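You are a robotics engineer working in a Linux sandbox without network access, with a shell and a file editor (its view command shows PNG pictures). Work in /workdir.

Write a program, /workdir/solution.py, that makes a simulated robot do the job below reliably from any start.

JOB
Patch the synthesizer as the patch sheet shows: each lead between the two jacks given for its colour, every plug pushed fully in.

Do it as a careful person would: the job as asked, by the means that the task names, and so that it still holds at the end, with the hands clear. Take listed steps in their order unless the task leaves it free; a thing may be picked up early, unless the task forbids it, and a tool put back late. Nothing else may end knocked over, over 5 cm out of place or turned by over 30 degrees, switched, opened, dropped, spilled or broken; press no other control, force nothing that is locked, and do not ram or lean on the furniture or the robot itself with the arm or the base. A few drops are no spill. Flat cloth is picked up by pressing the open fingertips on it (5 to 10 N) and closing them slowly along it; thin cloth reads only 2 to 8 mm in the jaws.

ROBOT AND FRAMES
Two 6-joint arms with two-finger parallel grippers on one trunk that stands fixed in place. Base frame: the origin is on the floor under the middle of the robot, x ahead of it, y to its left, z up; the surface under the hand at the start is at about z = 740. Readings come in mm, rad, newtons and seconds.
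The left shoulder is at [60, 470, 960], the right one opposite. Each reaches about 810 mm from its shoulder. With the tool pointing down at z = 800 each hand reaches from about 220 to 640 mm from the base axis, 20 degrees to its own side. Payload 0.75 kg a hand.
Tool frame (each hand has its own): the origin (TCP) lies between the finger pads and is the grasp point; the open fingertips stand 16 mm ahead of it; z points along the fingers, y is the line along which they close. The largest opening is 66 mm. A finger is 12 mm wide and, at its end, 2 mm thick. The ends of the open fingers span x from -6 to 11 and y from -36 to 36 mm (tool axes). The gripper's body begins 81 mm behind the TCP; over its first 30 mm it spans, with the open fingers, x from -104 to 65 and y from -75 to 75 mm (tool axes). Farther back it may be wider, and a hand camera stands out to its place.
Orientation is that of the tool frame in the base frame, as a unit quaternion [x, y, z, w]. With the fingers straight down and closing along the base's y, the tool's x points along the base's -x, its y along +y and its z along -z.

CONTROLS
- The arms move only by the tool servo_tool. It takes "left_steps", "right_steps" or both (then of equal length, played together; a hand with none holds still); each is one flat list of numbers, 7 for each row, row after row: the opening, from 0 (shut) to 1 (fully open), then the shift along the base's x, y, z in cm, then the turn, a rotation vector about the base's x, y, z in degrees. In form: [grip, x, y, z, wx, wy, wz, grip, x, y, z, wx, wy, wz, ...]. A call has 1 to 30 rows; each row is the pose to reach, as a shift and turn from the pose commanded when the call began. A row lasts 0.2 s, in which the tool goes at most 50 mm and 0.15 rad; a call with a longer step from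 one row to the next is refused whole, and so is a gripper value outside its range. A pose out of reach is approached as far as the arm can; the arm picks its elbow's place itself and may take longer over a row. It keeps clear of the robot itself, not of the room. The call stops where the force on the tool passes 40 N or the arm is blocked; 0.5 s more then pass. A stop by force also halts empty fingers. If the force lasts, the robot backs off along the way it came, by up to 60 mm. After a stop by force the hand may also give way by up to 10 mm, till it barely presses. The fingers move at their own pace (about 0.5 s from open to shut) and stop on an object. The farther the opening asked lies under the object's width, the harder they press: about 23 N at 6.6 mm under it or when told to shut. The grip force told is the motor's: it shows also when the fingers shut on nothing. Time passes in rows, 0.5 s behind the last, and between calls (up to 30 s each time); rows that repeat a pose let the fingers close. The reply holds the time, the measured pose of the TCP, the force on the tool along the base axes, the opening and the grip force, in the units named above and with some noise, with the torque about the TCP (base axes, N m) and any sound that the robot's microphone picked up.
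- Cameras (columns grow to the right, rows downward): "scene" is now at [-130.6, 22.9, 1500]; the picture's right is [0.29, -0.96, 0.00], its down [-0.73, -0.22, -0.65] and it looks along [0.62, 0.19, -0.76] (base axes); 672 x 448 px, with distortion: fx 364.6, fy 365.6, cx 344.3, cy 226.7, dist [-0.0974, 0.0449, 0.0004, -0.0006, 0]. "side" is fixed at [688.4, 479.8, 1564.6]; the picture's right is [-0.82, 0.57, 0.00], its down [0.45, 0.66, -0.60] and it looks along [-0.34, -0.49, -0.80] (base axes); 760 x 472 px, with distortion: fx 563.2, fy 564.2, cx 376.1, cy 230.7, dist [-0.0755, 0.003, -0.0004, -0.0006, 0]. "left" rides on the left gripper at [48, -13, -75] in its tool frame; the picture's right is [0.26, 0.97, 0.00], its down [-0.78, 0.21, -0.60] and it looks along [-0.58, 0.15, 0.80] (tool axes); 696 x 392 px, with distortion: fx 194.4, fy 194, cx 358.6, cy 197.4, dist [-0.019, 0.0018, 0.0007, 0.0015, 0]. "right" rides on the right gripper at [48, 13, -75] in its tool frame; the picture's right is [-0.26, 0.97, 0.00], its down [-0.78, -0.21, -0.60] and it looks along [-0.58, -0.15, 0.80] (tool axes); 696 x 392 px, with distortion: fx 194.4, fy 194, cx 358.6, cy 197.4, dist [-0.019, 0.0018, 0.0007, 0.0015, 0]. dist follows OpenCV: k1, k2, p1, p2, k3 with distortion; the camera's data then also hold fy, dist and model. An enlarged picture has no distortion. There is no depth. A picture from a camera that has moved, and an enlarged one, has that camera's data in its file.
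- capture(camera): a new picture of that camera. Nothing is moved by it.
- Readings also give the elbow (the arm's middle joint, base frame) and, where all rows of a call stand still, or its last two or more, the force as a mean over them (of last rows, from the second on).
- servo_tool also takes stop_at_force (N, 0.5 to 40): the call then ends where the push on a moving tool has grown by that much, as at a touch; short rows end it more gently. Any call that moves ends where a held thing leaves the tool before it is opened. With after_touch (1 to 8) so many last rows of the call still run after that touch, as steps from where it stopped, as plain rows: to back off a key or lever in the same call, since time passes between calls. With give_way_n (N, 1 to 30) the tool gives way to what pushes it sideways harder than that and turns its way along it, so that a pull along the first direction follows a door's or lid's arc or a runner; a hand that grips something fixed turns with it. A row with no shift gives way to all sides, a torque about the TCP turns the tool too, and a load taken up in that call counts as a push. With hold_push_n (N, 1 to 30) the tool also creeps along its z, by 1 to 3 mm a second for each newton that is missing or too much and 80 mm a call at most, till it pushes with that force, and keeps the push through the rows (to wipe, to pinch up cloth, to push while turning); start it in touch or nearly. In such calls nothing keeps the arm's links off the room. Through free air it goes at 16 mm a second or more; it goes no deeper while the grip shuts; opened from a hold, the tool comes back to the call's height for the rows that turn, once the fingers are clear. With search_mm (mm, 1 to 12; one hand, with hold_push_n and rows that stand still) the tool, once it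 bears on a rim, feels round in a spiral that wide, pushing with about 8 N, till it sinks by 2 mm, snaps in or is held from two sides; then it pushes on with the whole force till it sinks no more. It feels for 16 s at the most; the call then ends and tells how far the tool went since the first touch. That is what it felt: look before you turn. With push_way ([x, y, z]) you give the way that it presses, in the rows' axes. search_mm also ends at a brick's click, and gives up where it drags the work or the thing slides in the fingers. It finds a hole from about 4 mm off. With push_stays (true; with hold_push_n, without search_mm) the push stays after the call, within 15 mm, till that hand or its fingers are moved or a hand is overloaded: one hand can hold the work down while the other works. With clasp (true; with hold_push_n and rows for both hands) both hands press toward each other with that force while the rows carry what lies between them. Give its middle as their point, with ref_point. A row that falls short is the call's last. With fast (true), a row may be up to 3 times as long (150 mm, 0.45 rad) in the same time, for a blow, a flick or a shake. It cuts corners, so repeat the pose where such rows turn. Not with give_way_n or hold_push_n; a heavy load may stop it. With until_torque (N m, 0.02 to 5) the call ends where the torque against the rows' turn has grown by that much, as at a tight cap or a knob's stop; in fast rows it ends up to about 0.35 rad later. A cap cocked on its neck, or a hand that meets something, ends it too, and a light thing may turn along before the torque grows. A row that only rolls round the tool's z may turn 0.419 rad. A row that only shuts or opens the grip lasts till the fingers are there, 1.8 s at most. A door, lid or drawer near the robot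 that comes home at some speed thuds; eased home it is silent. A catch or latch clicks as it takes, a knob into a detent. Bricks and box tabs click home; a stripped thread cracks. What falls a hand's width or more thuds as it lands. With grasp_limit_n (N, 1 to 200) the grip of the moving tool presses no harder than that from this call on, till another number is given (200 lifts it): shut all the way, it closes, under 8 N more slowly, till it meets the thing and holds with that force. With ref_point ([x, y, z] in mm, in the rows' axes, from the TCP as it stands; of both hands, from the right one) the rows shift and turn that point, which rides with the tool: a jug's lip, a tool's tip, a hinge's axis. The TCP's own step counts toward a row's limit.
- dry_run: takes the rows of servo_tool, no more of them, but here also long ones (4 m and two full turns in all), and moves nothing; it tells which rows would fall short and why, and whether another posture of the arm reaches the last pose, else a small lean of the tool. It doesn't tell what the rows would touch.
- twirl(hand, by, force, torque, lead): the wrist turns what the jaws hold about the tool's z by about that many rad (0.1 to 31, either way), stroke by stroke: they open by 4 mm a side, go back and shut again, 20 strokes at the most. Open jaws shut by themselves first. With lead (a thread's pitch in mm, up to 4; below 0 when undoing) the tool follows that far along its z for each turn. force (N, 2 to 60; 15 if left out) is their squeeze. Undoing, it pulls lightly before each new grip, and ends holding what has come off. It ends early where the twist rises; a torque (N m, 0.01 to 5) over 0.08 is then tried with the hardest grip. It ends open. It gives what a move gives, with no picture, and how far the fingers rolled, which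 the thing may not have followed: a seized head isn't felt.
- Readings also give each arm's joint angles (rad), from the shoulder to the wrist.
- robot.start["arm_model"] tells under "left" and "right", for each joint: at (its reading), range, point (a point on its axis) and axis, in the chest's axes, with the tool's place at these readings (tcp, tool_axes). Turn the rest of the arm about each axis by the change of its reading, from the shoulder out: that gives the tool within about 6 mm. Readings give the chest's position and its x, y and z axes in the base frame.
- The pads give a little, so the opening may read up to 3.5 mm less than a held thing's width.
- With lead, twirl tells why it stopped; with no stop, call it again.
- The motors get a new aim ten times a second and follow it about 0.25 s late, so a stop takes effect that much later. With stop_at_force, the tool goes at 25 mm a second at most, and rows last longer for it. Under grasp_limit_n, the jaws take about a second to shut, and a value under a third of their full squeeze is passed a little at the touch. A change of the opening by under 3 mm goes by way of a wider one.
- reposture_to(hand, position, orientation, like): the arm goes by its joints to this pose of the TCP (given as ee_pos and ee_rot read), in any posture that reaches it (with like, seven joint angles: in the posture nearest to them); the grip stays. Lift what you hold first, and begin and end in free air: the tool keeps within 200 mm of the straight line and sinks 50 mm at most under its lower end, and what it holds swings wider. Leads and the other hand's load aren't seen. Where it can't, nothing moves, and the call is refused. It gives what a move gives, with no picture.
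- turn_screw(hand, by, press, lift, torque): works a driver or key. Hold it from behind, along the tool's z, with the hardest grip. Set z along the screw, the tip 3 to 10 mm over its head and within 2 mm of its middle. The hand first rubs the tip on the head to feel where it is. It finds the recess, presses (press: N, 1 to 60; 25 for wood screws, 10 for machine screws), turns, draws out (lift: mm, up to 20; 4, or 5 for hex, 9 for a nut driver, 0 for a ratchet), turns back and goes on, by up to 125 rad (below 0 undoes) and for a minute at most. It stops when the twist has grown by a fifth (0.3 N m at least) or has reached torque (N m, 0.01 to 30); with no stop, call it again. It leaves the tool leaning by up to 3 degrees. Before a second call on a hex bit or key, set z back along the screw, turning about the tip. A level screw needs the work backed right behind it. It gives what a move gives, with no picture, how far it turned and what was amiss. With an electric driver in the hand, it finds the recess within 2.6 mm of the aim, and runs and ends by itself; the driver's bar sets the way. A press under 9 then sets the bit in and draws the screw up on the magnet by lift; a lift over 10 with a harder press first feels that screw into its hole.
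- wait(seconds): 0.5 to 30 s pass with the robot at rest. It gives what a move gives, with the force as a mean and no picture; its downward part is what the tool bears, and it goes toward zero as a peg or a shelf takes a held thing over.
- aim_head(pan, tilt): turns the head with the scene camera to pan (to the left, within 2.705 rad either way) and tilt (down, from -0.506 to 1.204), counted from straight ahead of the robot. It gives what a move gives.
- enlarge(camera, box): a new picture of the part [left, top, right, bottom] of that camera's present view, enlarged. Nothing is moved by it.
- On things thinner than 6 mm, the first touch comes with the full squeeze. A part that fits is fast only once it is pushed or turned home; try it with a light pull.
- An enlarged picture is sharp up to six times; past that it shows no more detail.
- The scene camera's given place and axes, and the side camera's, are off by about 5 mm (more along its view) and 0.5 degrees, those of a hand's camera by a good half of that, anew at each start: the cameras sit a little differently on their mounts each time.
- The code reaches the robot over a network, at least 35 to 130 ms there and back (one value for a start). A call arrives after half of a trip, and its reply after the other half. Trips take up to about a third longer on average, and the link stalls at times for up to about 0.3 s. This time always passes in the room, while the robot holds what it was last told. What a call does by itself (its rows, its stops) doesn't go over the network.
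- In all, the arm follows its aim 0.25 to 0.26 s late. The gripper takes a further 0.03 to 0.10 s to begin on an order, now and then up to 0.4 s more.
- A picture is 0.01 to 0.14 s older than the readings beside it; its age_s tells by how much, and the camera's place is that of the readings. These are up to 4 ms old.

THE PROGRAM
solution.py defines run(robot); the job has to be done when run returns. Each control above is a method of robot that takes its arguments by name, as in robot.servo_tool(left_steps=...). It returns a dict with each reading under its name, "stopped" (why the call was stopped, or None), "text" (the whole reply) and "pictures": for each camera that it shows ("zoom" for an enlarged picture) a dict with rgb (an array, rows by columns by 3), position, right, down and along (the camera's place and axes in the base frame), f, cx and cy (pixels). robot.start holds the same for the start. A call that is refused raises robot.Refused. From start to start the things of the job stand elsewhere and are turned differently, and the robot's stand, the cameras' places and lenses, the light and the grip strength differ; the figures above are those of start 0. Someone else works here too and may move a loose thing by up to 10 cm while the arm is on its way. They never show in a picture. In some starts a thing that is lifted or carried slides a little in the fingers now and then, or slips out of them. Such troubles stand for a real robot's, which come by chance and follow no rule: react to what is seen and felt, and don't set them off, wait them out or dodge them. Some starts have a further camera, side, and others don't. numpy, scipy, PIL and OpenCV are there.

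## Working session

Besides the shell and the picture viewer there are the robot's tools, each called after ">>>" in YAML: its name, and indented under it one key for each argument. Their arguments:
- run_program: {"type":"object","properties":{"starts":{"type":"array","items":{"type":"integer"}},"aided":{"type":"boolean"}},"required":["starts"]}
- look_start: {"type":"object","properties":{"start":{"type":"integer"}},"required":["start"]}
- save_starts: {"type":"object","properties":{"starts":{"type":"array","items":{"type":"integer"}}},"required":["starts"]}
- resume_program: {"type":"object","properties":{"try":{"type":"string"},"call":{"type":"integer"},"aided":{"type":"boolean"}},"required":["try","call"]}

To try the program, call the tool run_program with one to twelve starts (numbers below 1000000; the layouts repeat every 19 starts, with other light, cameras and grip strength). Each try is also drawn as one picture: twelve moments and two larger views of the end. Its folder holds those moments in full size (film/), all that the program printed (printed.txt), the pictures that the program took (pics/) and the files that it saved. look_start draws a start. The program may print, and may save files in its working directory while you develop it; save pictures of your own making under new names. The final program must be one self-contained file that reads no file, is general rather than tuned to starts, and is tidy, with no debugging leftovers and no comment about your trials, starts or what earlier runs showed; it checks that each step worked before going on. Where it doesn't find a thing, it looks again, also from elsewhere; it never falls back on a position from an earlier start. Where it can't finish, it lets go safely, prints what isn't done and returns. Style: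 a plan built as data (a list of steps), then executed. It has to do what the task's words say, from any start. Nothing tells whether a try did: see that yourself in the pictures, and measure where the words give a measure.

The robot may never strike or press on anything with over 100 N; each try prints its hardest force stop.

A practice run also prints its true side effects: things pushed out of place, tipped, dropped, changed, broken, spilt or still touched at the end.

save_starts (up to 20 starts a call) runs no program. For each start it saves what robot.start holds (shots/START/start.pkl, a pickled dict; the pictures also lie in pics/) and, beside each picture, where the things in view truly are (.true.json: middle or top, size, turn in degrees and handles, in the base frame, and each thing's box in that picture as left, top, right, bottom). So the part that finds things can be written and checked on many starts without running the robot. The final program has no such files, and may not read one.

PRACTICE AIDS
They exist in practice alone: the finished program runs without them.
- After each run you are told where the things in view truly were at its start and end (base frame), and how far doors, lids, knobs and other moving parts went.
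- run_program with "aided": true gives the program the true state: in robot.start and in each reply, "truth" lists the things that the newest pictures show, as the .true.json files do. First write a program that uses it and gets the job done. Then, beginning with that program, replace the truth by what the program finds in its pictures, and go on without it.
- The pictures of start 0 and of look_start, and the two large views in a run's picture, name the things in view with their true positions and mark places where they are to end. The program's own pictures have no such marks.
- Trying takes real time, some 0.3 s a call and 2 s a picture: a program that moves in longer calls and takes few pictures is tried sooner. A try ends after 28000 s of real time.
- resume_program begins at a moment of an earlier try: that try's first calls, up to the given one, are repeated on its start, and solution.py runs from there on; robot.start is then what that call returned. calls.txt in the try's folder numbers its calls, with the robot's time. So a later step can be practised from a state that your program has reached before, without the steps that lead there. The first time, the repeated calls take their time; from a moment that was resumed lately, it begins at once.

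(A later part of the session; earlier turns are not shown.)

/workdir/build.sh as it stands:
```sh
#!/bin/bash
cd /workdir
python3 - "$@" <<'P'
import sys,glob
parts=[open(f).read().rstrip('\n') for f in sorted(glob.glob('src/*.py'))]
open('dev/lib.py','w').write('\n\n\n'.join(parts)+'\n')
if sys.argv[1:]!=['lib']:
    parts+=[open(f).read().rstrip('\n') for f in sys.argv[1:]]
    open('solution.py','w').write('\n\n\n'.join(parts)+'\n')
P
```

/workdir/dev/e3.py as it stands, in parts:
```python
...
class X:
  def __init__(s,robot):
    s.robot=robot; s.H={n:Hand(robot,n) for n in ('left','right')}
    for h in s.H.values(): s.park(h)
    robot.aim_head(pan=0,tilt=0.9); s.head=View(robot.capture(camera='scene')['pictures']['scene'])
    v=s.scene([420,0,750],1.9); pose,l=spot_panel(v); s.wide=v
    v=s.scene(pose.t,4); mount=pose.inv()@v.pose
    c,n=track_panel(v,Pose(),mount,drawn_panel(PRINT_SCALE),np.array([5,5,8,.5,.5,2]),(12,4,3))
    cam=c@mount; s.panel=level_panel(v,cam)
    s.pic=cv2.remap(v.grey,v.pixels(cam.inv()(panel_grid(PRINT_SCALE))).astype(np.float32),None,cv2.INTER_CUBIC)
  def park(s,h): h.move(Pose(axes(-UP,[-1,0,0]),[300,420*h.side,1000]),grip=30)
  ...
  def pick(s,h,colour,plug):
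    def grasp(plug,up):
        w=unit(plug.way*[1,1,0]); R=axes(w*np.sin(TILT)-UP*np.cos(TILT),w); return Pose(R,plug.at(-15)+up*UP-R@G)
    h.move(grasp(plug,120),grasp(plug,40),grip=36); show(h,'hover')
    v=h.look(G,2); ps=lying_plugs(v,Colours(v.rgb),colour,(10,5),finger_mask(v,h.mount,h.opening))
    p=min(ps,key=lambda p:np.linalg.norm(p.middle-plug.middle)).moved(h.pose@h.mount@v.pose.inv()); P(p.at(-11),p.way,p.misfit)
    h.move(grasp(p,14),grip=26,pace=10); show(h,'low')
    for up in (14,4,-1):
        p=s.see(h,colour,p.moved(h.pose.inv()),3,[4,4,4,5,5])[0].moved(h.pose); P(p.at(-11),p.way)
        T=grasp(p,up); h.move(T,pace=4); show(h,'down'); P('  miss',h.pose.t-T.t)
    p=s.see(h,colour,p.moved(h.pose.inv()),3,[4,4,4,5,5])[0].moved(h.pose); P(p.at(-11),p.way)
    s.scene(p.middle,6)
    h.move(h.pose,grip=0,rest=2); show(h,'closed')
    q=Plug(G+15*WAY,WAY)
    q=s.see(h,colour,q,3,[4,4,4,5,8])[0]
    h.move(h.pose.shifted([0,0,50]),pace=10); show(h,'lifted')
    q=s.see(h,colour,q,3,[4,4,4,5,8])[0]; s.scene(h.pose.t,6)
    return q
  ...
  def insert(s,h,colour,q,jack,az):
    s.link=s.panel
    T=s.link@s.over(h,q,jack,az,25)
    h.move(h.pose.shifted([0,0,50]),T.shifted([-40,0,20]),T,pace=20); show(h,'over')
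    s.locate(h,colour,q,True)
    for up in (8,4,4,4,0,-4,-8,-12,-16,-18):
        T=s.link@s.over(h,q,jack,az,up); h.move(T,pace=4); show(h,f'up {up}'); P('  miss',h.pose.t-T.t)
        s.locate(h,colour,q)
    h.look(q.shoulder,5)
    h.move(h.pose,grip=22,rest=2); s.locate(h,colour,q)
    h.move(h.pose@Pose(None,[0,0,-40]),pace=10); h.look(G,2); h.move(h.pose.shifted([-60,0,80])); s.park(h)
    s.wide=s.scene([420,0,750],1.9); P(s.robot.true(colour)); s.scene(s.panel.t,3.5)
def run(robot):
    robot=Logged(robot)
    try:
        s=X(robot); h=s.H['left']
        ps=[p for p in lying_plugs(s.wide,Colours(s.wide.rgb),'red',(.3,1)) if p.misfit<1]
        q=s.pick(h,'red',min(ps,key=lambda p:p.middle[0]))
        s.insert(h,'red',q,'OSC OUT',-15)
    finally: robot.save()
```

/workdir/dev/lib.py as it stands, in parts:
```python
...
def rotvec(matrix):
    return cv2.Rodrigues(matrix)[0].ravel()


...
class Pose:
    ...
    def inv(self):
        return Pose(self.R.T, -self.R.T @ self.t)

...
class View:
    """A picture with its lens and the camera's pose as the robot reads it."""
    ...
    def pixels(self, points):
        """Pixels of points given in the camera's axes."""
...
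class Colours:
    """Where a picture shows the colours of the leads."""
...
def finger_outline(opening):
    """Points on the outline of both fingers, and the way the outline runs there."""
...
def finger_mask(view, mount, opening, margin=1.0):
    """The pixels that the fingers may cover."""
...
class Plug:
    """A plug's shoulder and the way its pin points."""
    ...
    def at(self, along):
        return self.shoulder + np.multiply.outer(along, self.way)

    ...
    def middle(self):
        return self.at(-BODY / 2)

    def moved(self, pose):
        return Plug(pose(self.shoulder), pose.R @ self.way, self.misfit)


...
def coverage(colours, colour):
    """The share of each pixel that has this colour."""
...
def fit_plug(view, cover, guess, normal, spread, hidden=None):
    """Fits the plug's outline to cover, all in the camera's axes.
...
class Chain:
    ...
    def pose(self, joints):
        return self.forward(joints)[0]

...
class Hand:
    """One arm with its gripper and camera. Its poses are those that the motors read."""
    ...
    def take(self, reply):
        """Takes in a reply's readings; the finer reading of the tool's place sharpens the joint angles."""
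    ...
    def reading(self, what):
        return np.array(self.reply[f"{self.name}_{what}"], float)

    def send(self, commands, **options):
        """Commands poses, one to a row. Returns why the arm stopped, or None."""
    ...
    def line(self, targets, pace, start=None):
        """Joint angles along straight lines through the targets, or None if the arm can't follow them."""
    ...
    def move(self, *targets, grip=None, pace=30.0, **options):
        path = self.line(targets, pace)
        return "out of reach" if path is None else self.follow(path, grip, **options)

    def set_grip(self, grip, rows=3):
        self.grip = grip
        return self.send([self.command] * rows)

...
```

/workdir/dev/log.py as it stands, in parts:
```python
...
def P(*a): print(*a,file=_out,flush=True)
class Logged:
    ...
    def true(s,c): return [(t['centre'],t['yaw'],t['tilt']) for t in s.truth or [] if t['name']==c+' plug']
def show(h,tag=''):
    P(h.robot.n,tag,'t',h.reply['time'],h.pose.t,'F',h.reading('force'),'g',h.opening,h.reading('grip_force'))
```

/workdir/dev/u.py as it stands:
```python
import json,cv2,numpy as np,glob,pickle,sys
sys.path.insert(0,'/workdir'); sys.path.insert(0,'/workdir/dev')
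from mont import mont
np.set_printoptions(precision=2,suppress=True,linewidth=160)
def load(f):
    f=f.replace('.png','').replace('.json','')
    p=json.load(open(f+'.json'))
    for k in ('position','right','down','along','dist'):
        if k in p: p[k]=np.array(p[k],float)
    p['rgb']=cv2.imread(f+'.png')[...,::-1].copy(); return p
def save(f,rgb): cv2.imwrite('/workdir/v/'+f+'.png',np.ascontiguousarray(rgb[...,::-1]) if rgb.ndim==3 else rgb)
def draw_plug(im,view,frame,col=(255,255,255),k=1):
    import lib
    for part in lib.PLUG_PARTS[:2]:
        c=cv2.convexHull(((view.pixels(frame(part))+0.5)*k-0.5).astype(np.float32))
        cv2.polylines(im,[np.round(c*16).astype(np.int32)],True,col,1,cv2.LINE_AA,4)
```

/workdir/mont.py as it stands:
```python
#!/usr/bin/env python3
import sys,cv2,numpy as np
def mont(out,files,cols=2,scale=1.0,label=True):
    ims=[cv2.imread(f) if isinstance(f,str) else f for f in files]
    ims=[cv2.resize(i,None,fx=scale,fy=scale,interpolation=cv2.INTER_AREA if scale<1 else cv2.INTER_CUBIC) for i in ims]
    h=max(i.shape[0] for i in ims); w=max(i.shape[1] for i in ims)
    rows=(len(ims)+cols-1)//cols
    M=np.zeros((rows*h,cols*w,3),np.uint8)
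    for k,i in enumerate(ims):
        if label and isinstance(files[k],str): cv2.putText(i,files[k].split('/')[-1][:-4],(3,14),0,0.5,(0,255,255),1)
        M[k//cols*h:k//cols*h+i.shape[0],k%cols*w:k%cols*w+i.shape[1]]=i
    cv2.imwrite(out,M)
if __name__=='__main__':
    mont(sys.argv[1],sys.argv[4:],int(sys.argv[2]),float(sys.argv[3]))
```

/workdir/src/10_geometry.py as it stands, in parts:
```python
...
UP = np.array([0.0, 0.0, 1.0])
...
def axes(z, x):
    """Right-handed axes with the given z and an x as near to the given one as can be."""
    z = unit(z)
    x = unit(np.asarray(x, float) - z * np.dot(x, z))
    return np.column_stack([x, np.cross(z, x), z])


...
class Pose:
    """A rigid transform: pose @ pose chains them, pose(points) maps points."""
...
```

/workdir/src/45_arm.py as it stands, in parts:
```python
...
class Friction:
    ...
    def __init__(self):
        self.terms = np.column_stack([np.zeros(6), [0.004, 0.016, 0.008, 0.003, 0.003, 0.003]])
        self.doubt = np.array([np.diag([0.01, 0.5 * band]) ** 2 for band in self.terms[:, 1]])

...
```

View /workdir/start0/pics/000_side.png

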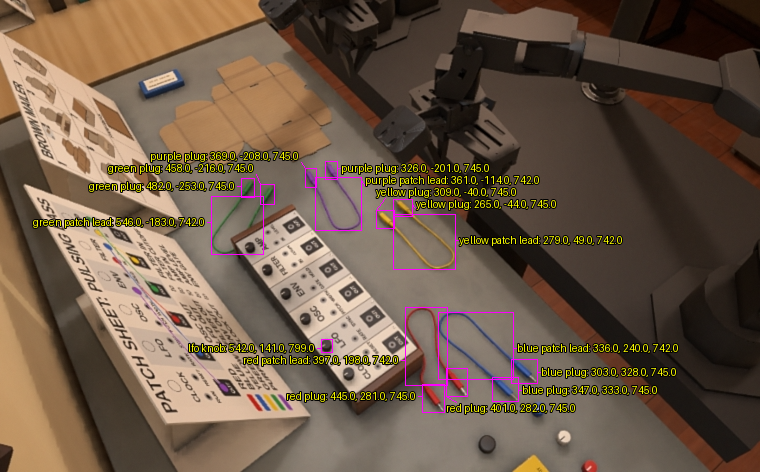

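```bash
cd /workdir; ls runs/007_start0 runs/008_start0 shots/0 shots/0/pics; cat runs/008_start0/out.txt; python3 -c "
import json
for t in json.load(open('shots/0/pics/000_side.true.json')): print(t)
" | head -40
```

```text
runs/007_start0:
calls.txt
film
film.png
log.pkl
out.txt
pics
printed.txt
solution.py

runs/008_start0:
D.pkl
calls.txt
film
film.png
log.pkl
out.txt
pics
printed.txt
solution.py

shots/0:
pics
start.pkl

shots/0/pics:
000_left.json
000_left.png
000_left.true.json
000_right.json
000_right.png
000_right.true.json
000_scene.json
000_scene.png
000_scene.true.json
000_side.json
000_side.png
000_side.true.json
left None [-2.9   0.47 -4.39]
[[ 0.8  -0.47  1.73 -0.16 -0.18 -0.53  0.59 -0.23 -0.97  0.5  -0.63 -0.66]
 [ 0.56  2.93  1.37 -0.1  -0.4   0.89 -1.08  0.24  1.05 -0.48 -1.15 -0.1 ]
 [-1.32 -5.72 -0.51 -3.13  0.33  0.76  1.74 -1.4  -2.71 -0.06 -0.85 -0.59]]
[[  0.35  -6.54 -22.26  19.64  11.31  -9.88]
 [  3.29  19.55   5.07   3.28   1.41   2.58]]
left None [-4.27 -2.56  3.68]
[[ 0.88  0.63 -1.01  0.54 -0.03  1.77 -0.32 -0.82  0.46  0.98  0.31 -0.48]
 [ 0.73 -0.3  -0.15 -0.82 -0.74 -0.79  0.41  1.16  0.95 -0.32 -0.28  0.79]
 [ 0.08  0.66 -1.05 -1.13 -0.71  1.71 -0.53 -0.89  0.39  0.95  2.01  0.1 ]]
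[[  8.66  -5.09  -6.17 -19.24 -10.47  12.81]
 [  3.34  20.62   4.43   1.     1.24   1.62]]
right None [-13.31   5.11 -11.6 ]
[[ -0.49  -0.24  -1.78  -4.04   1.     1.19  -0.     0.13  -0.74  -0.46  -0.61   0.73]
 [  1.8    0.53   0.93  -6.49   1.47  -0.3   -0.1   -0.95  -1.67  -1.22   0.05   0.58]
 [  0.82  -0.77  -2.57 -13.27   0.07  -1.34  -1.62   0.48  -3.05  -1.8    0.56   1.64]]
[[  1.    -5.47 -28.4   19.98  13.08 -13.9 ]
 [  2.58  22.3    6.23   1.12   2.59   0.69]]
right None [-3.12  2.67  6.67]
[[ 0.18  0.04 -0.33 -1.    0.33  0.73 -0.14 -0.29  0.71  2.19  0.41 -1.33]
 [ 0.82 -0.35 -0.02 -1.72  0.69  0.78  0.07  1.37 -0.32  1.64  0.59 -1.41]
 [-1.4  -0.55 -1.28 -1.77  0.31  1.74  0.24 -1.26 -0.92  0.6  -0.37  0.72]]
[[  9.35  -4.59  -6.36 -17.44  -8.06  12.21]
 [  2.63  23.32   5.38   1.42   1.58   2.11]]
time_s
things
```

```bash
cd /workdir; python3 - <<'E'
import re
s=open('dev/e3.py').read()
s=s.replace("h.move(h.pose,grip=0,rest=2)","h.set_grip(0)").replace("h.move(h.pose,grip=22,rest=2)","h.set_grip(22)")
s=s.replace("    for h in s.H.values(): s.park(h)\n","""    for h in s.H.values():
        T=Pose(axes(-UP,[-1,0,0]),[300,420*h.side,1000])
        r=robot.reposture_to(hand=h.name,position=T.t.tolist(),orientation=Rotation.from_matrix(T.R).as_quat().tolist()); h.take(r); h.command=T; show(h,'repost'); P(r['text'])
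""")
s=s.replace("Colours(s.wide.rgb),'red'","Colours(s.wide.rgb),'blue'").replace("s.pick(h,'red',min(ps,key=lambda p:p.middle[0]))","s.pick(h,'blue',min(ps,key=lambda p:p.middle[0]))").replace("s.insert(h,'red',q,'OSC OUT',-15)","s.insert(h,'blue',q,'LFO OUT',-15)")
open('dev/e3.py','w').write(s)
s=open('src/45_arm.py').read()
s=s.replace("[0.004, 0.016, 0.008, 0.003, 0.003, 0.003]","[0.003, 0.021, 0.0055, 0.002, 0.002, 0.002]")
open('src/45_arm.py','w').write(s)
E
./build.sh dev/log.py dev/e3.py
```

```text
(no output)
```

>>> run_program:
  starts: [0]
  aided: true

```text
start 0: the program ran to its end; ended at 65 s after 53 calls; force stops 0; side effects: none; picture: runs/009_start0/film.png
truly, at the start (base frame, mm): red patch lead middle [397.0, 198.0, 742.0]; red plug middle [401.0, 282.0, 745.0], turned -1.0 degrees; red plug middle [445.0, 281.0, 745.0], turned -1.0 degrees; blue patch lead middle [336.0, 240.0, 742.0]; blue plug middle [303.0, 328.0, 745.0], turned 7.0 degrees; blue plug middle [347.0, 333.0, 745.0], turned 7.0 degrees; yellow patch lead middle [279.0, 49.0, 742.0]; yellow plug middle [309.0, -40.0, 745.0], turned -175.0 degrees; yellow plug middle [265.0, -44.0, 745.0], turned -175.0 degrees; green patch lead middle [546.0, -183.0, 742.0]; green plug middle [482.0, -253.0, 745.0], turned 124.0 degrees; green plug middle [458.0, -216.0, 745.0], turned 124.0 degrees; purple patch lead middle [361.0, -114.0, 742.0]; purple plug middle [369.0, -208.0, 745.0], turned 172.0 degrees; purple plug middle [326.0, -201.0, 745.0], turned 172.0 degrees; lfo knob middle [542.0, 141.0, 799.0], turned to 135.0 degrees (shut 0.0, open 270.0)
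truly, at the end (base frame, mm): red patch lead middle [397.0, 198.0, 742.0]; red plug middle [401.0, 282.0, 746.0], turned -1.0 degrees; red plug middle [445.0, 281.0, 746.0], turned -1.0 degrees; blue patch lead middle [426.0, 205.0, 804.0]; blue plug middle [410.0, 155.0, 748.0], turned 16.0 degrees; blue plug middle [359.0, 204.0, 751.0], turned -34.0 degrees; yellow patch lead middle [279.0, 49.0, 742.0]; yellow plug middle [309.0, -40.0, 745.0], turned -175.0 degrees; yellow plug middle [265.0, -44.0, 745.0], turned -175.0 degrees; green patch lead middle [546.0, -183.0, 742.0]; green plug middle [482.0, -253.0, 745.0], turned 124.0 degrees; green plug middle [458.0, -216.0, 745.0], turned 124.0 degrees; purple patch lead middle [361.0, -114.0, 742.0]; purple plug middle [369.0, -208.0, 745.0], turned 172.0 degrees; purple plug middle [326.0, -201.0, 745.0], turned 172.0 degrees; white knob middle [330.0, 438.0, 748.0], turned -90.0 degrees
truly, parts that move: lfo knob turns from 0 (shut) to 270 (open) degrees: 135 at the start, 135 to 135 on the way, 135 at the end
```

```bash
cd /workdir; cat runs/009_start0/out.txt; ls runs/009_start0 | head -50
```

```text
1 repost t 1.9 [301.01 418.12 995.19] F [ 3.  -1.1  0.9] g 66.1 0.1
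time: 1.9
left_ee_pos: [301.0, 418.1, 995.2]
left_ee_rot: [0.002, 1.0, 0.002, -0.011]
left_force: [3.0, -1.1, 0.9]
left_ft_torque: [-0.05, 0.08, 0.0]
left_grip_width: 66.1
left_grip_force: 0.1
left_joint angles: [0.211, -0.33, 0.0, 2.131, 0.002, 1.365, 0.206]
left_elbow: [20.8, 483.4, 1262.1]
right_ee_pos: [320.8, -149.1, 1042.8]
right_ee_rot: [-0.001, 1.0, -0.003, -0.004]
right_force: [-0.5, -0.2, 0.0]
right_ft_torque: [0.04, -0.04, -0.02]
right_grip_width: 66.1
right_grip_force: 0.1
right_joint angles: [0.887, 0.192, 0.0, 1.381, 0.002, 1.58, 0.885]
right_elbow: [133.9, -381.1, 1242.6]
chest position: [-0.1, -0.0, 960.0]
chest axes: [[1.0, 0.0001, 0.0], [-0.0001, 1.0, 0.0], [0.0, 0.0, 1.0]]
head pan, tilt: [0.291, 0.866]
2 repost t 3.5 [ 300.32 -419.27  994.62] F [2.5 0.6 0.4] g 66.1 0.2
time: 3.5
left_ee_pos: [300.1, 419.5, 994.9]
left_ee_rot: [0.002, 1.0, 0.002, -0.011]
left_force: [2.4, -1.5, 1.7]
left_ft_torque: [0.02, 0.1, 0.04]
left_grip_width: 66.1
left_grip_force: 0.1
left_joint angles: [0.206, -0.333, 0.0, 2.135, 0.002, 1.365, 0.202]
left_elbow: [18.2, 479.1, 1262.8]
right_ee_pos: [300.4, -419.3, 994.6]
right_ee_rot: [-0.002, 1.0, -0.003, -0.013]
right_force: [2.5, 0.6, 0.4]
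right_ft_torque: [-0.04, 0.07, -0.02]
right_grip_width: 66.1
right_grip_force: 0.2
right_joint angles: [0.208, -0.332, 0.0, 2.133, 0.002, 1.367, 0.204]
right_elbow: [20.5, -480.9, 1262.2]
chest position: [-0.1, -0.0, 960.0]
chest axes: [[1.0, -0.0001, 0.0], [0.0001, 1.0, 0.0], [0.0, 0.0, 1.0]]
head pan, tilt: [0.291, 0.866]
7 hover t 12.3 [294.41 314.11 787.84] F [-2.7  2.2  0.6] g 36.1 0.0
[297.65 326.42 735.88] [-0.13  0.99 -0.08] 0.33833692790593645
9 low t 14.5 [300.33 315.08 756.9 ] F [0.1 0.4 0.1] g 25.9 0.1
10  plug in tool [-4.74 -0.49  9.15] phi 52.4 y 0.1 misfit 0.22 [20.78 -0.03] [([303.0, 328.0, 745.0], 7.0, 90), ([347.0, 333.0, 745.0], 7.0, 90)]
[298.11 327.88 737.4 ] [-0.13  0.99 -0.04]
11 down t 16.3 [299.01 316.84 757.58] F [ 1.8 -1.7 -1.6] g 25.9 0.1
  miss [-0.6   0.39 -3.15]
12  plug in tool [-6.78  0.88  8.58] phi 52.4 y -0.4 misfit 0.21 [-14.83   0.23] [([303.0, 328.0, 745.0], 7.0, 90), ([347.0, 333.0, 745.0], 7.0, 90)]
[298.31 327.86 737.38] [-0.14  0.99 -0.04]
13 down t 18.1 [298.79 317.22 751.98] F [-0.1 -0.2  0.7] g 25.9 0.0
  miss [-1.1   0.79  1.29]
14  plug in tool [-4.14  1.39  5.53] phi 54.1 y -0.5 misfit 0.23 [-14.11   0.53] [([303.0, 328.0, 745.0], 7.0, 90), ([347.0, 333.0, 745.0], 7.0, 90)]
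[298.58 328.65 735.88] [-0.14  0.99 -0.01]
15 down t 20.2 [299.44 316.95 751.51] F [-4.8  2.1 15.8] g 27.0 2.2
  miss [-0.79 -0.28  7.42]
16  plug in tool [-3.89  0.79  6.  ] phi 54.6 y -0.6 misfit 0.24 [-14.31   0.53] [([303.0, 328.0, 745.0], 7.0, 90), ([347.0, 333.0, 745.0], 7.0, 90)]
[298.56 328.73 735.18] [-0.15  0.99 -0.01]
18 closed t 22.0 [296.21 316.19 751.38] F [-9.1  0.8 18.1] g 10.0 23.6
19  plug in tool [-2.45  0.67  2.87] phi 53.9 y 0.4 misfit 0.2 [-12.95   0.32] [([300.0, 328.0, 746.0], 7.0, 91), ([347.0, 333.0, 746.0], 7.0, 90)]
20 lifted t 24.6 [296.19 314.94 801.08] F [ 0.6 -1.1 -1.4] g 9.9 23.2
21  plug in tool [-4.58  1.77  8.81] phi 55.3 y 0.6 misfit 0.27 [-11.56   0.5 ] [([300.0, 327.0, 796.0], 7.0, 90), ([349.0, 334.0, 746.0], 7.0, 90)]
23 over t 30.7 [435.1  132.97 848.73] F [-0.9  0.9 -0.1] g 9.9 22.9
24  loc 93 tip [-73.44 -38.38  23.53] now [-73.08 -38.3   24.29] [0.24 3.  ] phi 52.6 [-4.48  1.41  7.4 ] 0.63 [([448.0, 126.0, 843.0], 73.0, 2), ([390.0, 200.0, 757.0], 21.0, 50)]
25 up 8 t 33.9 [438.52 141.19 833.32] F [ 0.3 -0.5  0.7] g 9.9 23.1
  miss [-0.13 -2.66  0.08]
26  loc 83 tip [-80.85 -34.82   8.23] now [-81.23 -36.53   9.13] [-0.3   1.27] phi 54.6 [-4.11  1.35  6.55] 0.58 [([452.0, 134.0, 828.0], 74.0, 2), ([387.0, 195.0, 757.0], 32.0, 49)]
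27 up 4 t 36.0 [438.23 144.23 828.03] F [-0.6  0.6 -1.1] g 9.9 23.2
  miss [-1.03  0.1  -1.18]
28  loc 76 tip [-83.97 -35.07   2.54] now [-84.16 -34.52   3.1 ] [-0.38  1.76] phi 53.6 [-4.81  1.7   8.18] 0.59 [([451.0, 136.0, 822.0], 74.0, 1), ([386.0, 192.0, 757.0], 39.0, 49)]
29 up 4 t 38.0 [439.4  143.85 829.15] F [-0.4  0.  -1.2] g 9.9 23.1
  miss [ 0.15 -0.53 -0.28]
30  loc 86 tip [-83.73 -34.14   3.6 ] now [-84.01 -35.73   4.52] [-0.33  0.22] phi 55.2 [-4.36  1.4   6.89] 0.48 [([452.0, 136.0, 823.0], 74.0, 1), ([386.0, 192.0, 757.0], 38.0, 49)]
31 up 4 t 40.1 [439.88 143.63 831.24] F [ 0.7  0.1 -0.9] g 9.9 23.3
  miss [ 0.39 -0.46  1.71]
32  loc 85 tip [-83.19 -33.34   5.6 ] now [-83.51 -34.6    6.45] [-0.07  0.63] phi 55.0 [-4.44  1.49  7.11] 0.53 [([453.0, 136.0, 825.0], 74.0, 1), ([386.0, 192.0, 757.0], 38.0, 49)]
33 up 0 t 42.3 [438.16 143.47 825.91] F [-0.6  0.3  0.4] g 9.9 23.3
  miss [-1.   -0.68  0.18]
34  loc 72 tip [-83.1  -35.08   0.46] now [-82.91 -34.67   1.32] [0.34 3.02] phi 52.5 [-4.7   1.44  7.53] 0.47 [([451.0, 136.0, 820.0], 74.0, 1), ([386.0, 192.0, 757.0], 41.0, 49)]
35 up -4 t 44.6 [438.68 142.8  822.9 ] F [-0.7  0.  -0.1] g 9.9 22.8
  miss [-0.53 -1.66  1.4 ]
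36  loc 63 tip [-81.82 -34.51  -2.37] now [-81.44 -35.52  -1.4 ] [0.98 2.24] phi 53.2 [-4.25  1.17  6.66] 0.49 [([452.0, 134.0, 817.0], 74.0, 2), ([386.0, 192.0, 757.0], 42.0, 49)]
37 up -8 t 46.9 [439.57 142.83 822.32] F [ 0.2 -2.5  4.9] g 9.9 23.3
  miss [ 0.52 -1.94  4.96]
38  loc 65 tip [-81.49 -33.75  -2.59] now [-81.16 -35.73  -1.41] [1.14 2.53] phi 53.4 [-3.95  1.01  5.82] 0.42 [([453.0, 134.0, 817.0], 74.0, 2), ([386.0, 192.0, 757.0], 42.0, 49)]
39 up -12 t 49.4 [441.19 142.21 822.33] F [-2.   0.7  5. ] g 9.9 22.9
  miss [ 1.78 -2.79  9.15]
40  loc 62 tip [-80.79 -32.02  -2.53] now [-80.41 -32.55  -1.43] [1.64 4.24] phi 51.9 [-4.22  1.21  6.45] 0.46 [([454.0, 134.0, 817.0], 74.0, 2), ([386.0, 192.0, 757.0], 42.0, 49)]
41 up -16 t 52.1 [442.03 141.78 821.66] F [-4.4  0.8 12.6] g 9.9 23.9
  miss [ 2.73 -2.95 12.41]
42  loc 63 tip [-80.42 -30.79  -2.75] now [-80.83 -33.58  -1.28] [0.35 2.27] phi 54.6 [-4.06  1.18  5.35] 0.36 [([455.0, 133.0, 817.0], 74.0, 1), ([386.0, 192.0, 757.0], 42.0, 49)]
43 up -18 t 54.7 [443.22 141.66 821.52] F [-5.3  3.3 18.3] g 9.9 22.5
  miss [ 4.01 -3.16 14.52]
44  loc 65 tip [-79.95 -29.86  -3.02] now [-80.62 -32.86  -1.26] [0.27 2.36] phi 54.5 [-4.14  1.16  4.95] 0.38 [([456.0, 133.0, 817.0], 73.0, 1), ([386.0, 192.0, 757.0], 43.0, 48)]
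47  loc 39 tip [-85.25 -35.   -20.2 ] now [-75.92  -9.69  -3.93] [17.53 38.6 ] phi 7.8 [-13.33   2.7    9.49] 0.45 [([449.0, 140.0, 813.0], 106.0, 35), ([383.0, 191.0, 757.0], 37.0, 48)]
[([410.0, 155.0, 748.0], 16.0, 73), ([359.0, 204.0, 751.0], -34.0, 66)]
c004.jpg
c005.jpg
c006.jpg
c008.jpg
c010.jpg
c012.jpg
c014.jpg
c016.jpg
c017.jpg
c019.jpg
c021.jpg
c022.jpg
c024.jpg
c026.jpg
c028.jpg
c030.jpg
c032.jpg
c034.jpg
c036.jpg
c038.jpg
c040.jpg
c042.jpg
c044.jpg
c045.jpg
c047.jpg
c049.jpg
c052.jpg
c053.jpg
calls.txt
film
film.png
log.pkl
out.txt
pics
printed.txt
solution.py
```

View /workdir/runs/009_start0/film.png

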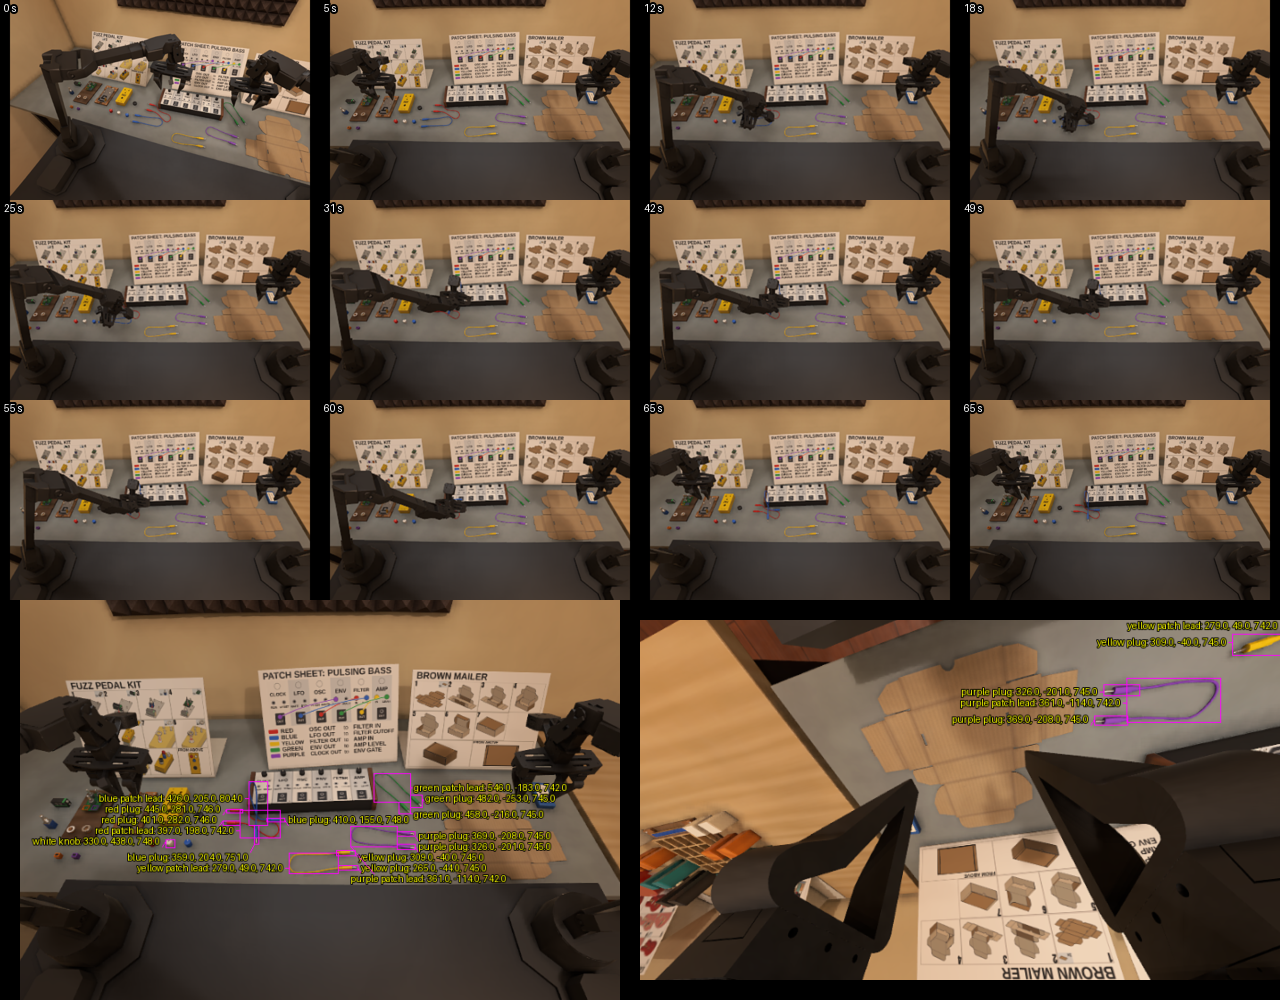

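```bash
cd /workdir/runs/009_start0; python3 ../../mont.py ../../v/a.png 2 1 c016.jpg c017.jpg c021.jpg c022.jpg c030.jpg c036.jpg c044.jpg c045.jpg; python3 ../../mont.py ../../v/b.png 2 1 c047.jpg c049.jpg c052.jpg c053.jpg
```

```text
(no output)
```

View /workdir/v/a.png

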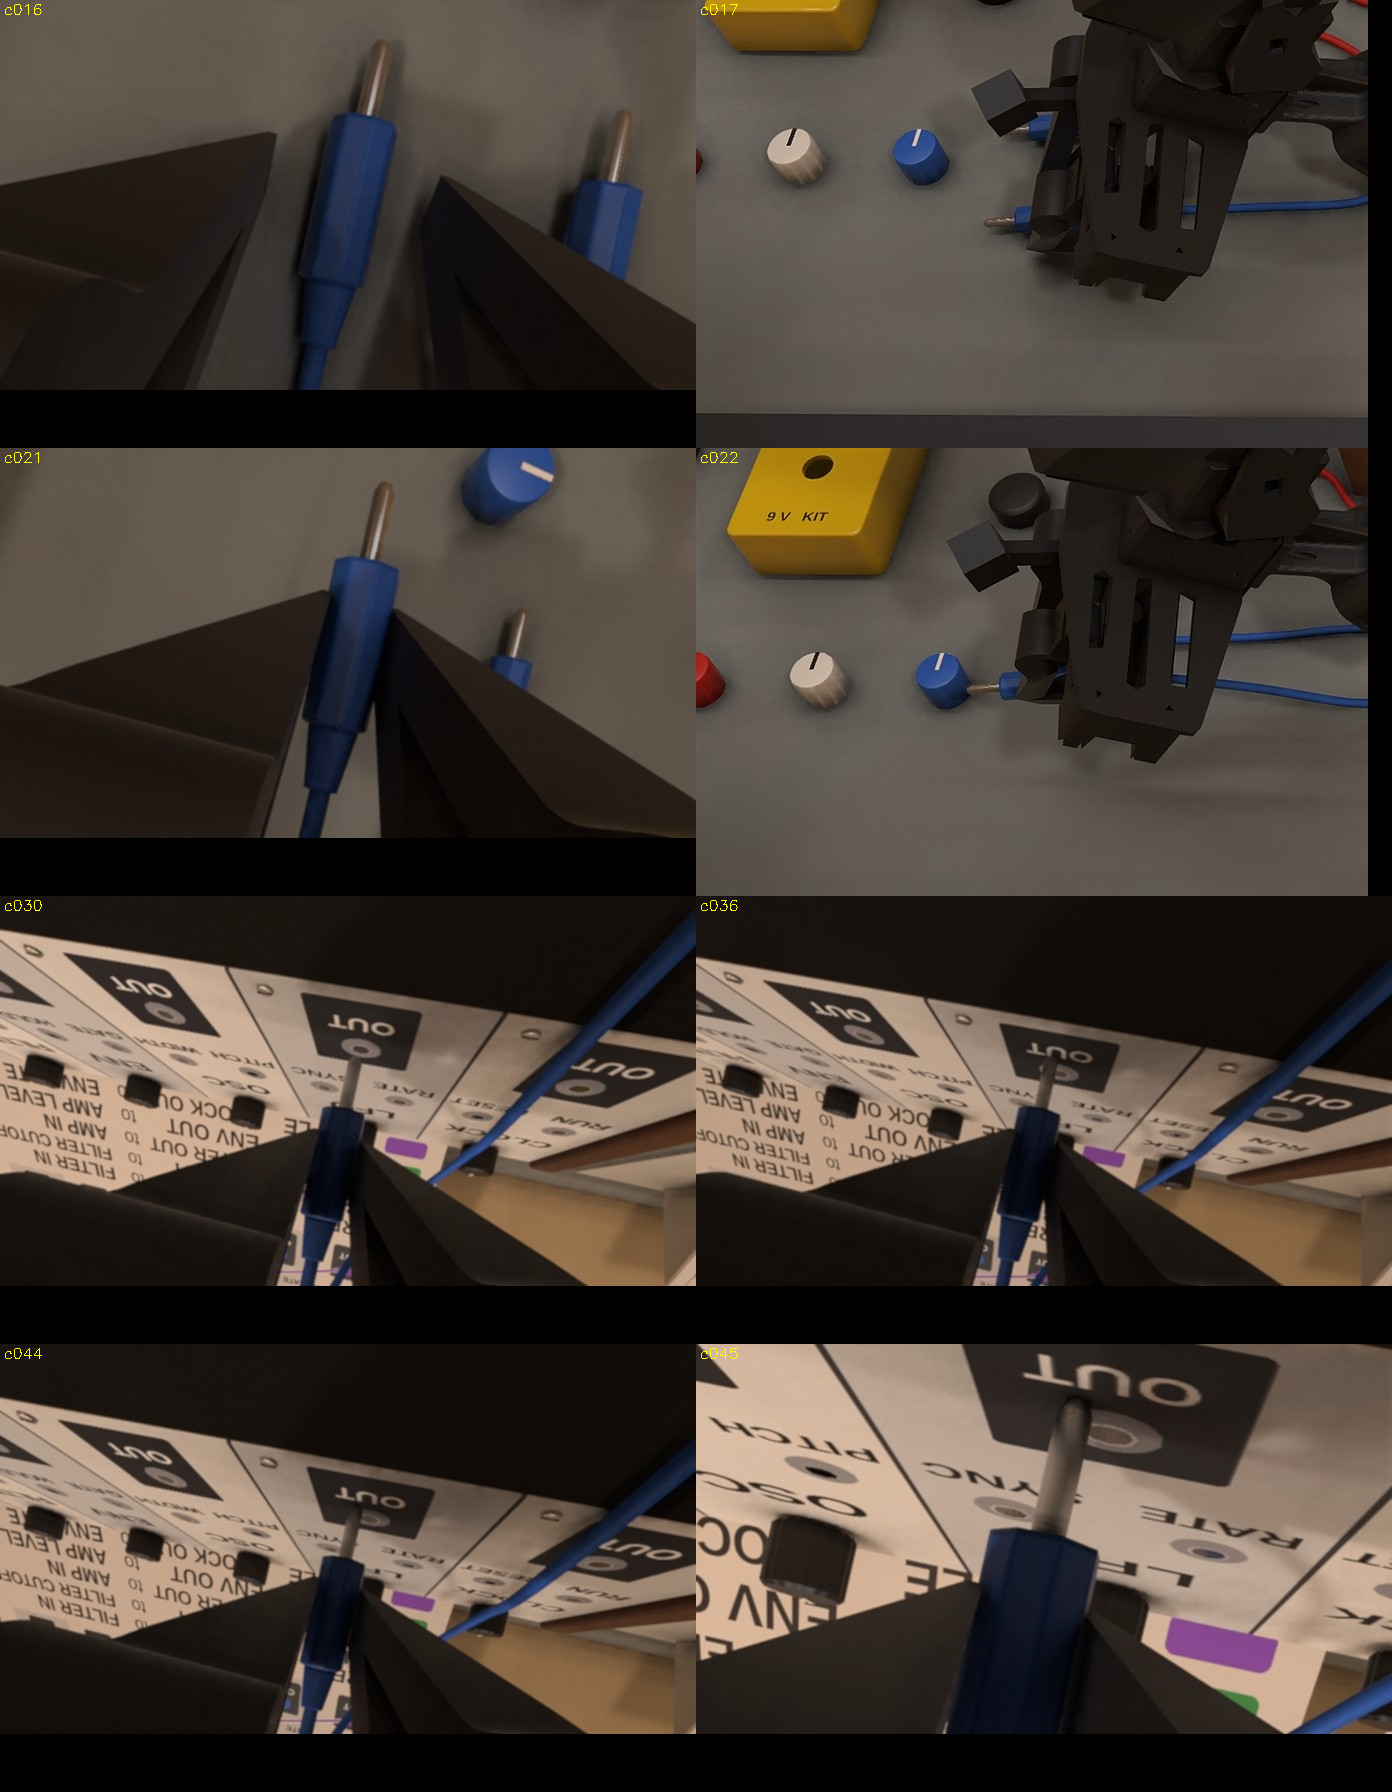

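View /workdir/v/b.png

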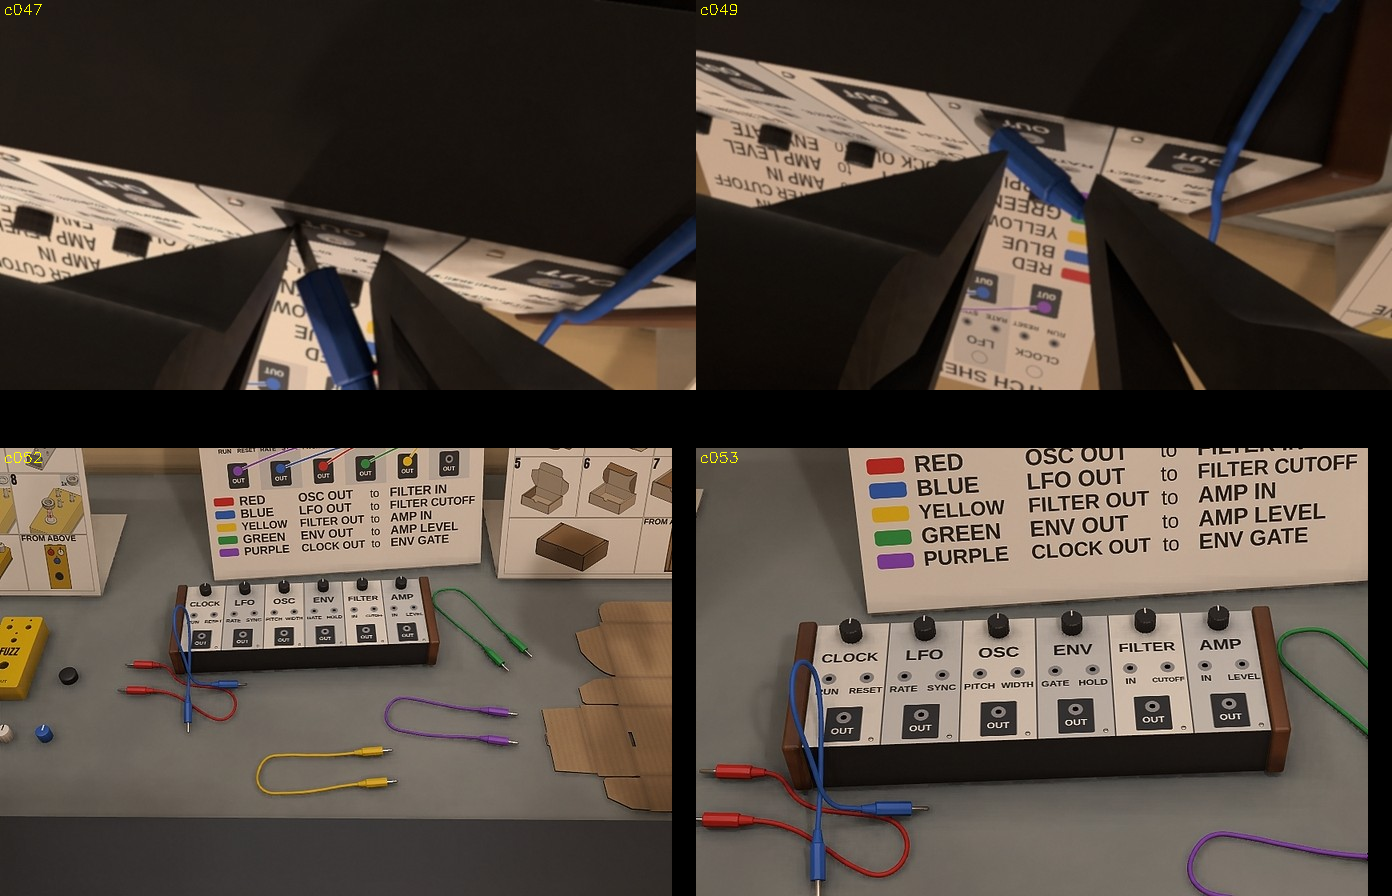

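```bash
cd /workdir; ls runs/009_start0/pics | head -70 | tr '\n' ' '; cat > dev/t4.py <<'E'
from u import *
from lib import *
R='runs/009_start0/'
st=pickle.load(open('shots/0/start.pkl','rb'))
class Rb: start=st
h=Hand(Rb,'left')
print(h.read_mount.t,h.mount.t,np.degrees(rotvec(h.mount.R@h.read_mount.R.T)),h.mount_seen)
fs=sorted(glob.glob(R+'pics/*zoom*.png')); print(len(fs))
log=pickle.load(open(R+'log.pkl','rb'))
ns=[l[0] for l in log if l[1]=='enlarge']
F=dict(zip(ns,fs))
TILT=np.radians(35)
WAY=np.array([np.cos(TILT),0,np.sin(TILT)]); TUP=np.array([np.sin(TILT),0,-np.cos(TILT)])
G=np.array([-2,0,16.])+5.1*TUP
ims=[]
for n,op in ((16,27),(21,10),(30,10)):
    v=View(load(F[n])); m=h.mount.inv(); C=Colours(v.rgb); cov=coverage(C,'blue'); fm=finger_mask(v,h.mount,op,0.4)
    p=fit_plug(v,cov,Plug(G+15*WAY,WAY).moved(m),m.R@TUP,[4,4,4,5,8],fm)
    print(p.moved(h.mount).at(-15)-G,p.middle,p.x)
    k=2; im=cv2.resize(np.clip(v.rgb*1.8,0,255).astype(np.uint8),None,fx=k,fy=k,interpolation=cv2.INTER_CUBIC); draw_plug(im,v,p.frame,k=k)
    for q in v.pixels([p.tip]): cv2.circle(im,tuple(np.round((q+.5)*k-.5).astype(int)),2,(255,0,0),-1)
    pts,_=finger_outline(op)
    for q in v.pixels(m(pts)): cv2.circle(im,tuple(np.round((q+.5)*k-.5).astype(int)),1,(0,255,0),-1)
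    ims.append(im[:,450:950])
save('a',np.hstack(ims))
E
python3 dev/t4.py
```

```text
000_left.json 000_left.png 000_right.json 000_right.png 000_scene.json 000_scene.png 000_side.json 000_side.png 004_scene.json 004_scene.png 005_zoom.json 005_zoom.png 006_zoom.json 006_zoom.png 009_zoom.json 009_zoom.png 011_zoom.json 011_zoom.png 013_zoom.json 013_zoom.png 016_zoom.json 016_zoom.png 018_zoom.json 018_zoom.png 019_zoom.json 019_zoom.png 021_zoom.json 021_zoom.png 024_zoom.json 024_zoom.png 025_zoom.json 025_zoom.png 028_zoom.json 028_zoom.png 030_zoom.json 030_zoom.png 033_zoom.json 033_zoom.png 035_zoom.json 035_zoom.png 037_zoom.json 037_zoom.png 040_zoom.json 040_zoom.png 042_zoom.json 042_zoom.png 044_zoom.json 044_zoom.png 047_zoom.json 047_zoom.png 049_zoom.json 049_zoom.png 052_zoom.json 052_zoom.png 053_zoom.json 053_zoom.png 055_zoom.json 055_zoom.png 058_zoom.json 058_zoom.png 062_zoom.json 062_zoom.png 063_zoom.json 063_zoom.png [ 47.92 -14.29 -74.59] [ 44.45 -13.08 -67.17] [ 0.01 -0.05  0.06] 0.7803030303030303
27
[-3.72  0.71  5.54] [  1.79 -13.03  97.17] [ -6.7    0.69   0.13   0.57  -0.71 -13.86   0.51]
[-4.5   1.73  8.6 ] [  2.62 -14.04 100.2 ] [ -9.61   1.75   1.24  -0.6    0.28 -11.53   0.47]
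[-3.84  1.18  5.62] [  2.27 -12.88  97.35] [-6.79  1.22  0.08 -0.97  0.38 -6.85 -0.03]
```

View /workdir/v/a.png

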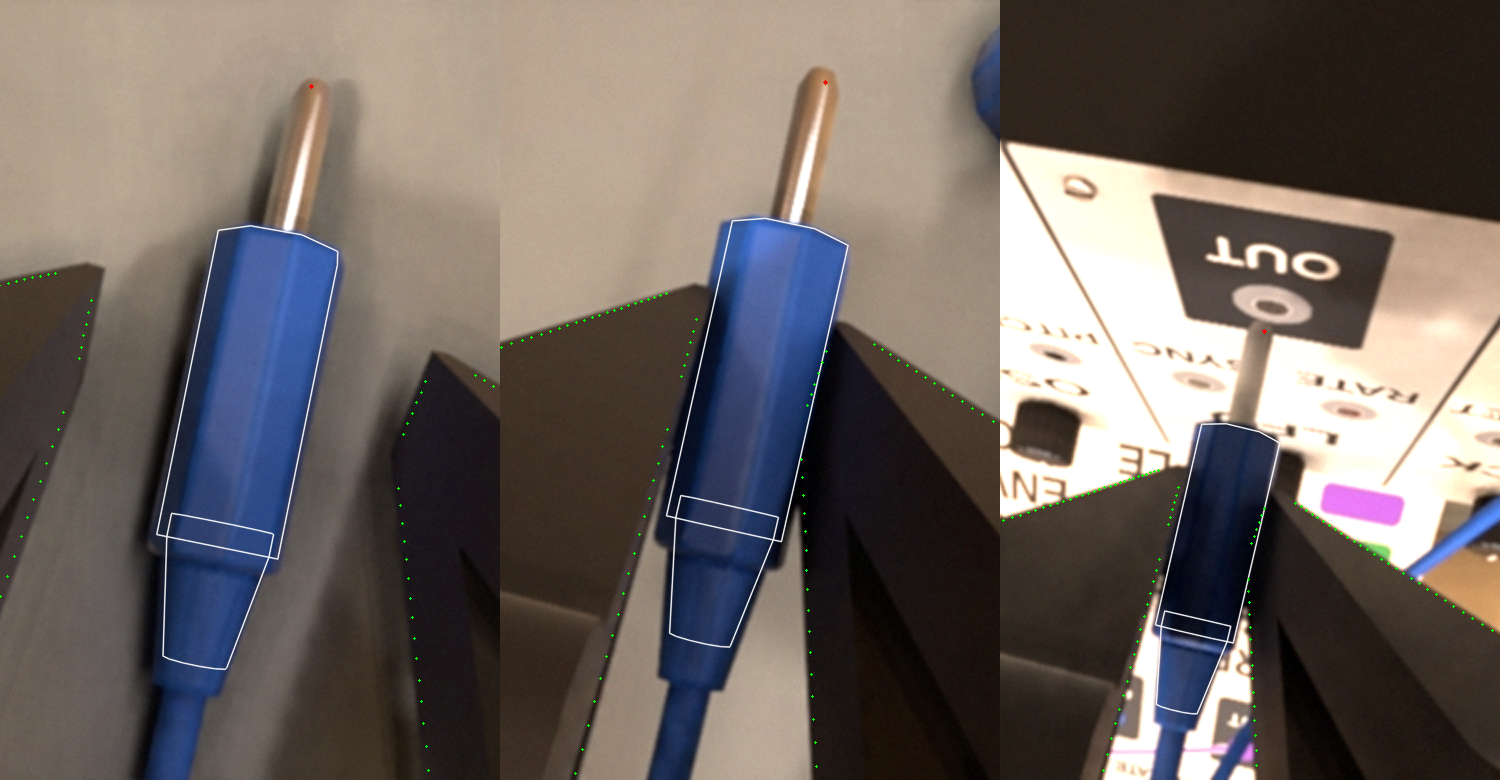

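```bash
cd /workdir; cat > dev/e5.py <<'E'
def run(robot):
    robot=Logged(robot); D=[]
    H=[Hand(robot,'left'),Hand(robot,'right')]
    for h in H:
        T=Pose(axes(-UP,[-1,0,0]),[300,420*h.side,1000])
        h.take(robot.reposture_to(hand=h.name,position=T.t.tolist(),orientation=Rotation.from_matrix(T.R).as_quat().tolist())); h.command=T
    h=H[0]
    h.move(Pose(axes([0.80,-0.2,-0.57],-UP),[470,100,870]),grip=0)
    q=h.joints.copy()
    def go(d,rows=1):
        aim=q+d; h.send([h.chain.pose(aim)]*rows); D.append((aim,h.joints,h.reply['time'],h.reading('force'),h.reading('ee_pos'),h.reading('joint angles'),h.reading('ft_torque')))
    step=np.array([0.0005,0.0015,0.0008,0.0005,0.0005,0.0005])*[1,1,-1,1,1,1]
    for k in [*range(0,26),*range(25,-26,-1),*range(-25,26)]: go(k*step)
    for k in [*range(24,-26,-4),*range(-24,26,4)]: go(k*step)
    for k in [*range(24,-26,-4),*range(-24,26,4)]: go(k*step,4)
    for k in (-25,-25,-25,-25,25,25,25,25,-25,0,0,0,25,0,0,0): go(k*step,2)
    pickle.dump(D,open('D.pkl','wb')); robot.save()
E
./build.sh dev/log.py dev/e5.py; cat > dev/plot.py <<'E'
import cv2,numpy as np
def plot(series,w=500,h=330,title=''):
    im=np.full((h,w,3),255,np.uint8)
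    X=np.concatenate([np.asarray(s[0],float) for s in series]); Y=np.concatenate([np.asarray(s[1],float) for s in series])
    x0,x1,y0,y1=X.min(),X.max()+1e-9,Y.min(),Y.max()+1e-9
    f=lambda x,y:np.column_stack([40+(np.asarray(x)-x0)/(x1-x0)*(w-50),h-22-(np.asarray(y)-y0)/(y1-y0)*(h-40)])
    def ticks(a,b):
        s=10**np.floor(np.log10((b-a)/3)); s*=1 if (b-a)/s<9 else 2 if (b-a)/s<16 else 5
        return np.arange(np.ceil(a/s),b/s)*s
    for t in ticks(x0,x1): p=f([t,t],[y0,y1]).astype(int); cv2.line(im,tuple(p[0]),tuple(p[1]),(225,)*3); cv2.putText(im,f'{t:g}',(p[0][0]-8,h-6),0,.35,(0,0,0))
    for t in ticks(y0,y1): p=f([x0,x1],[t,t]).astype(int); cv2.line(im,tuple(p[0]),tuple(p[1]),(225,)*3); cv2.putText(im,f'{t:g}',(2,p[0][1]+3),0,.35,(0,0,0))
    for s,c in zip(series,[(200,0,0),(0,150,0),(0,0,220),(200,130,0),(150,0,150),(0,150,150),(0,0,0)]*3):
        p=f(s[0],s[1])
        if len(s)<3: cv2.polylines(im,[np.round(p*16).astype(np.int32)],False,c,1,cv2.LINE_AA,4)
        for q in p: cv2.circle(im,tuple(np.round(q).astype(int)),2,c,-1)
    cv2.putText(im,title,(50,12),0,.45,(0,0,0)); return im
E
```

```text
(no output)
```

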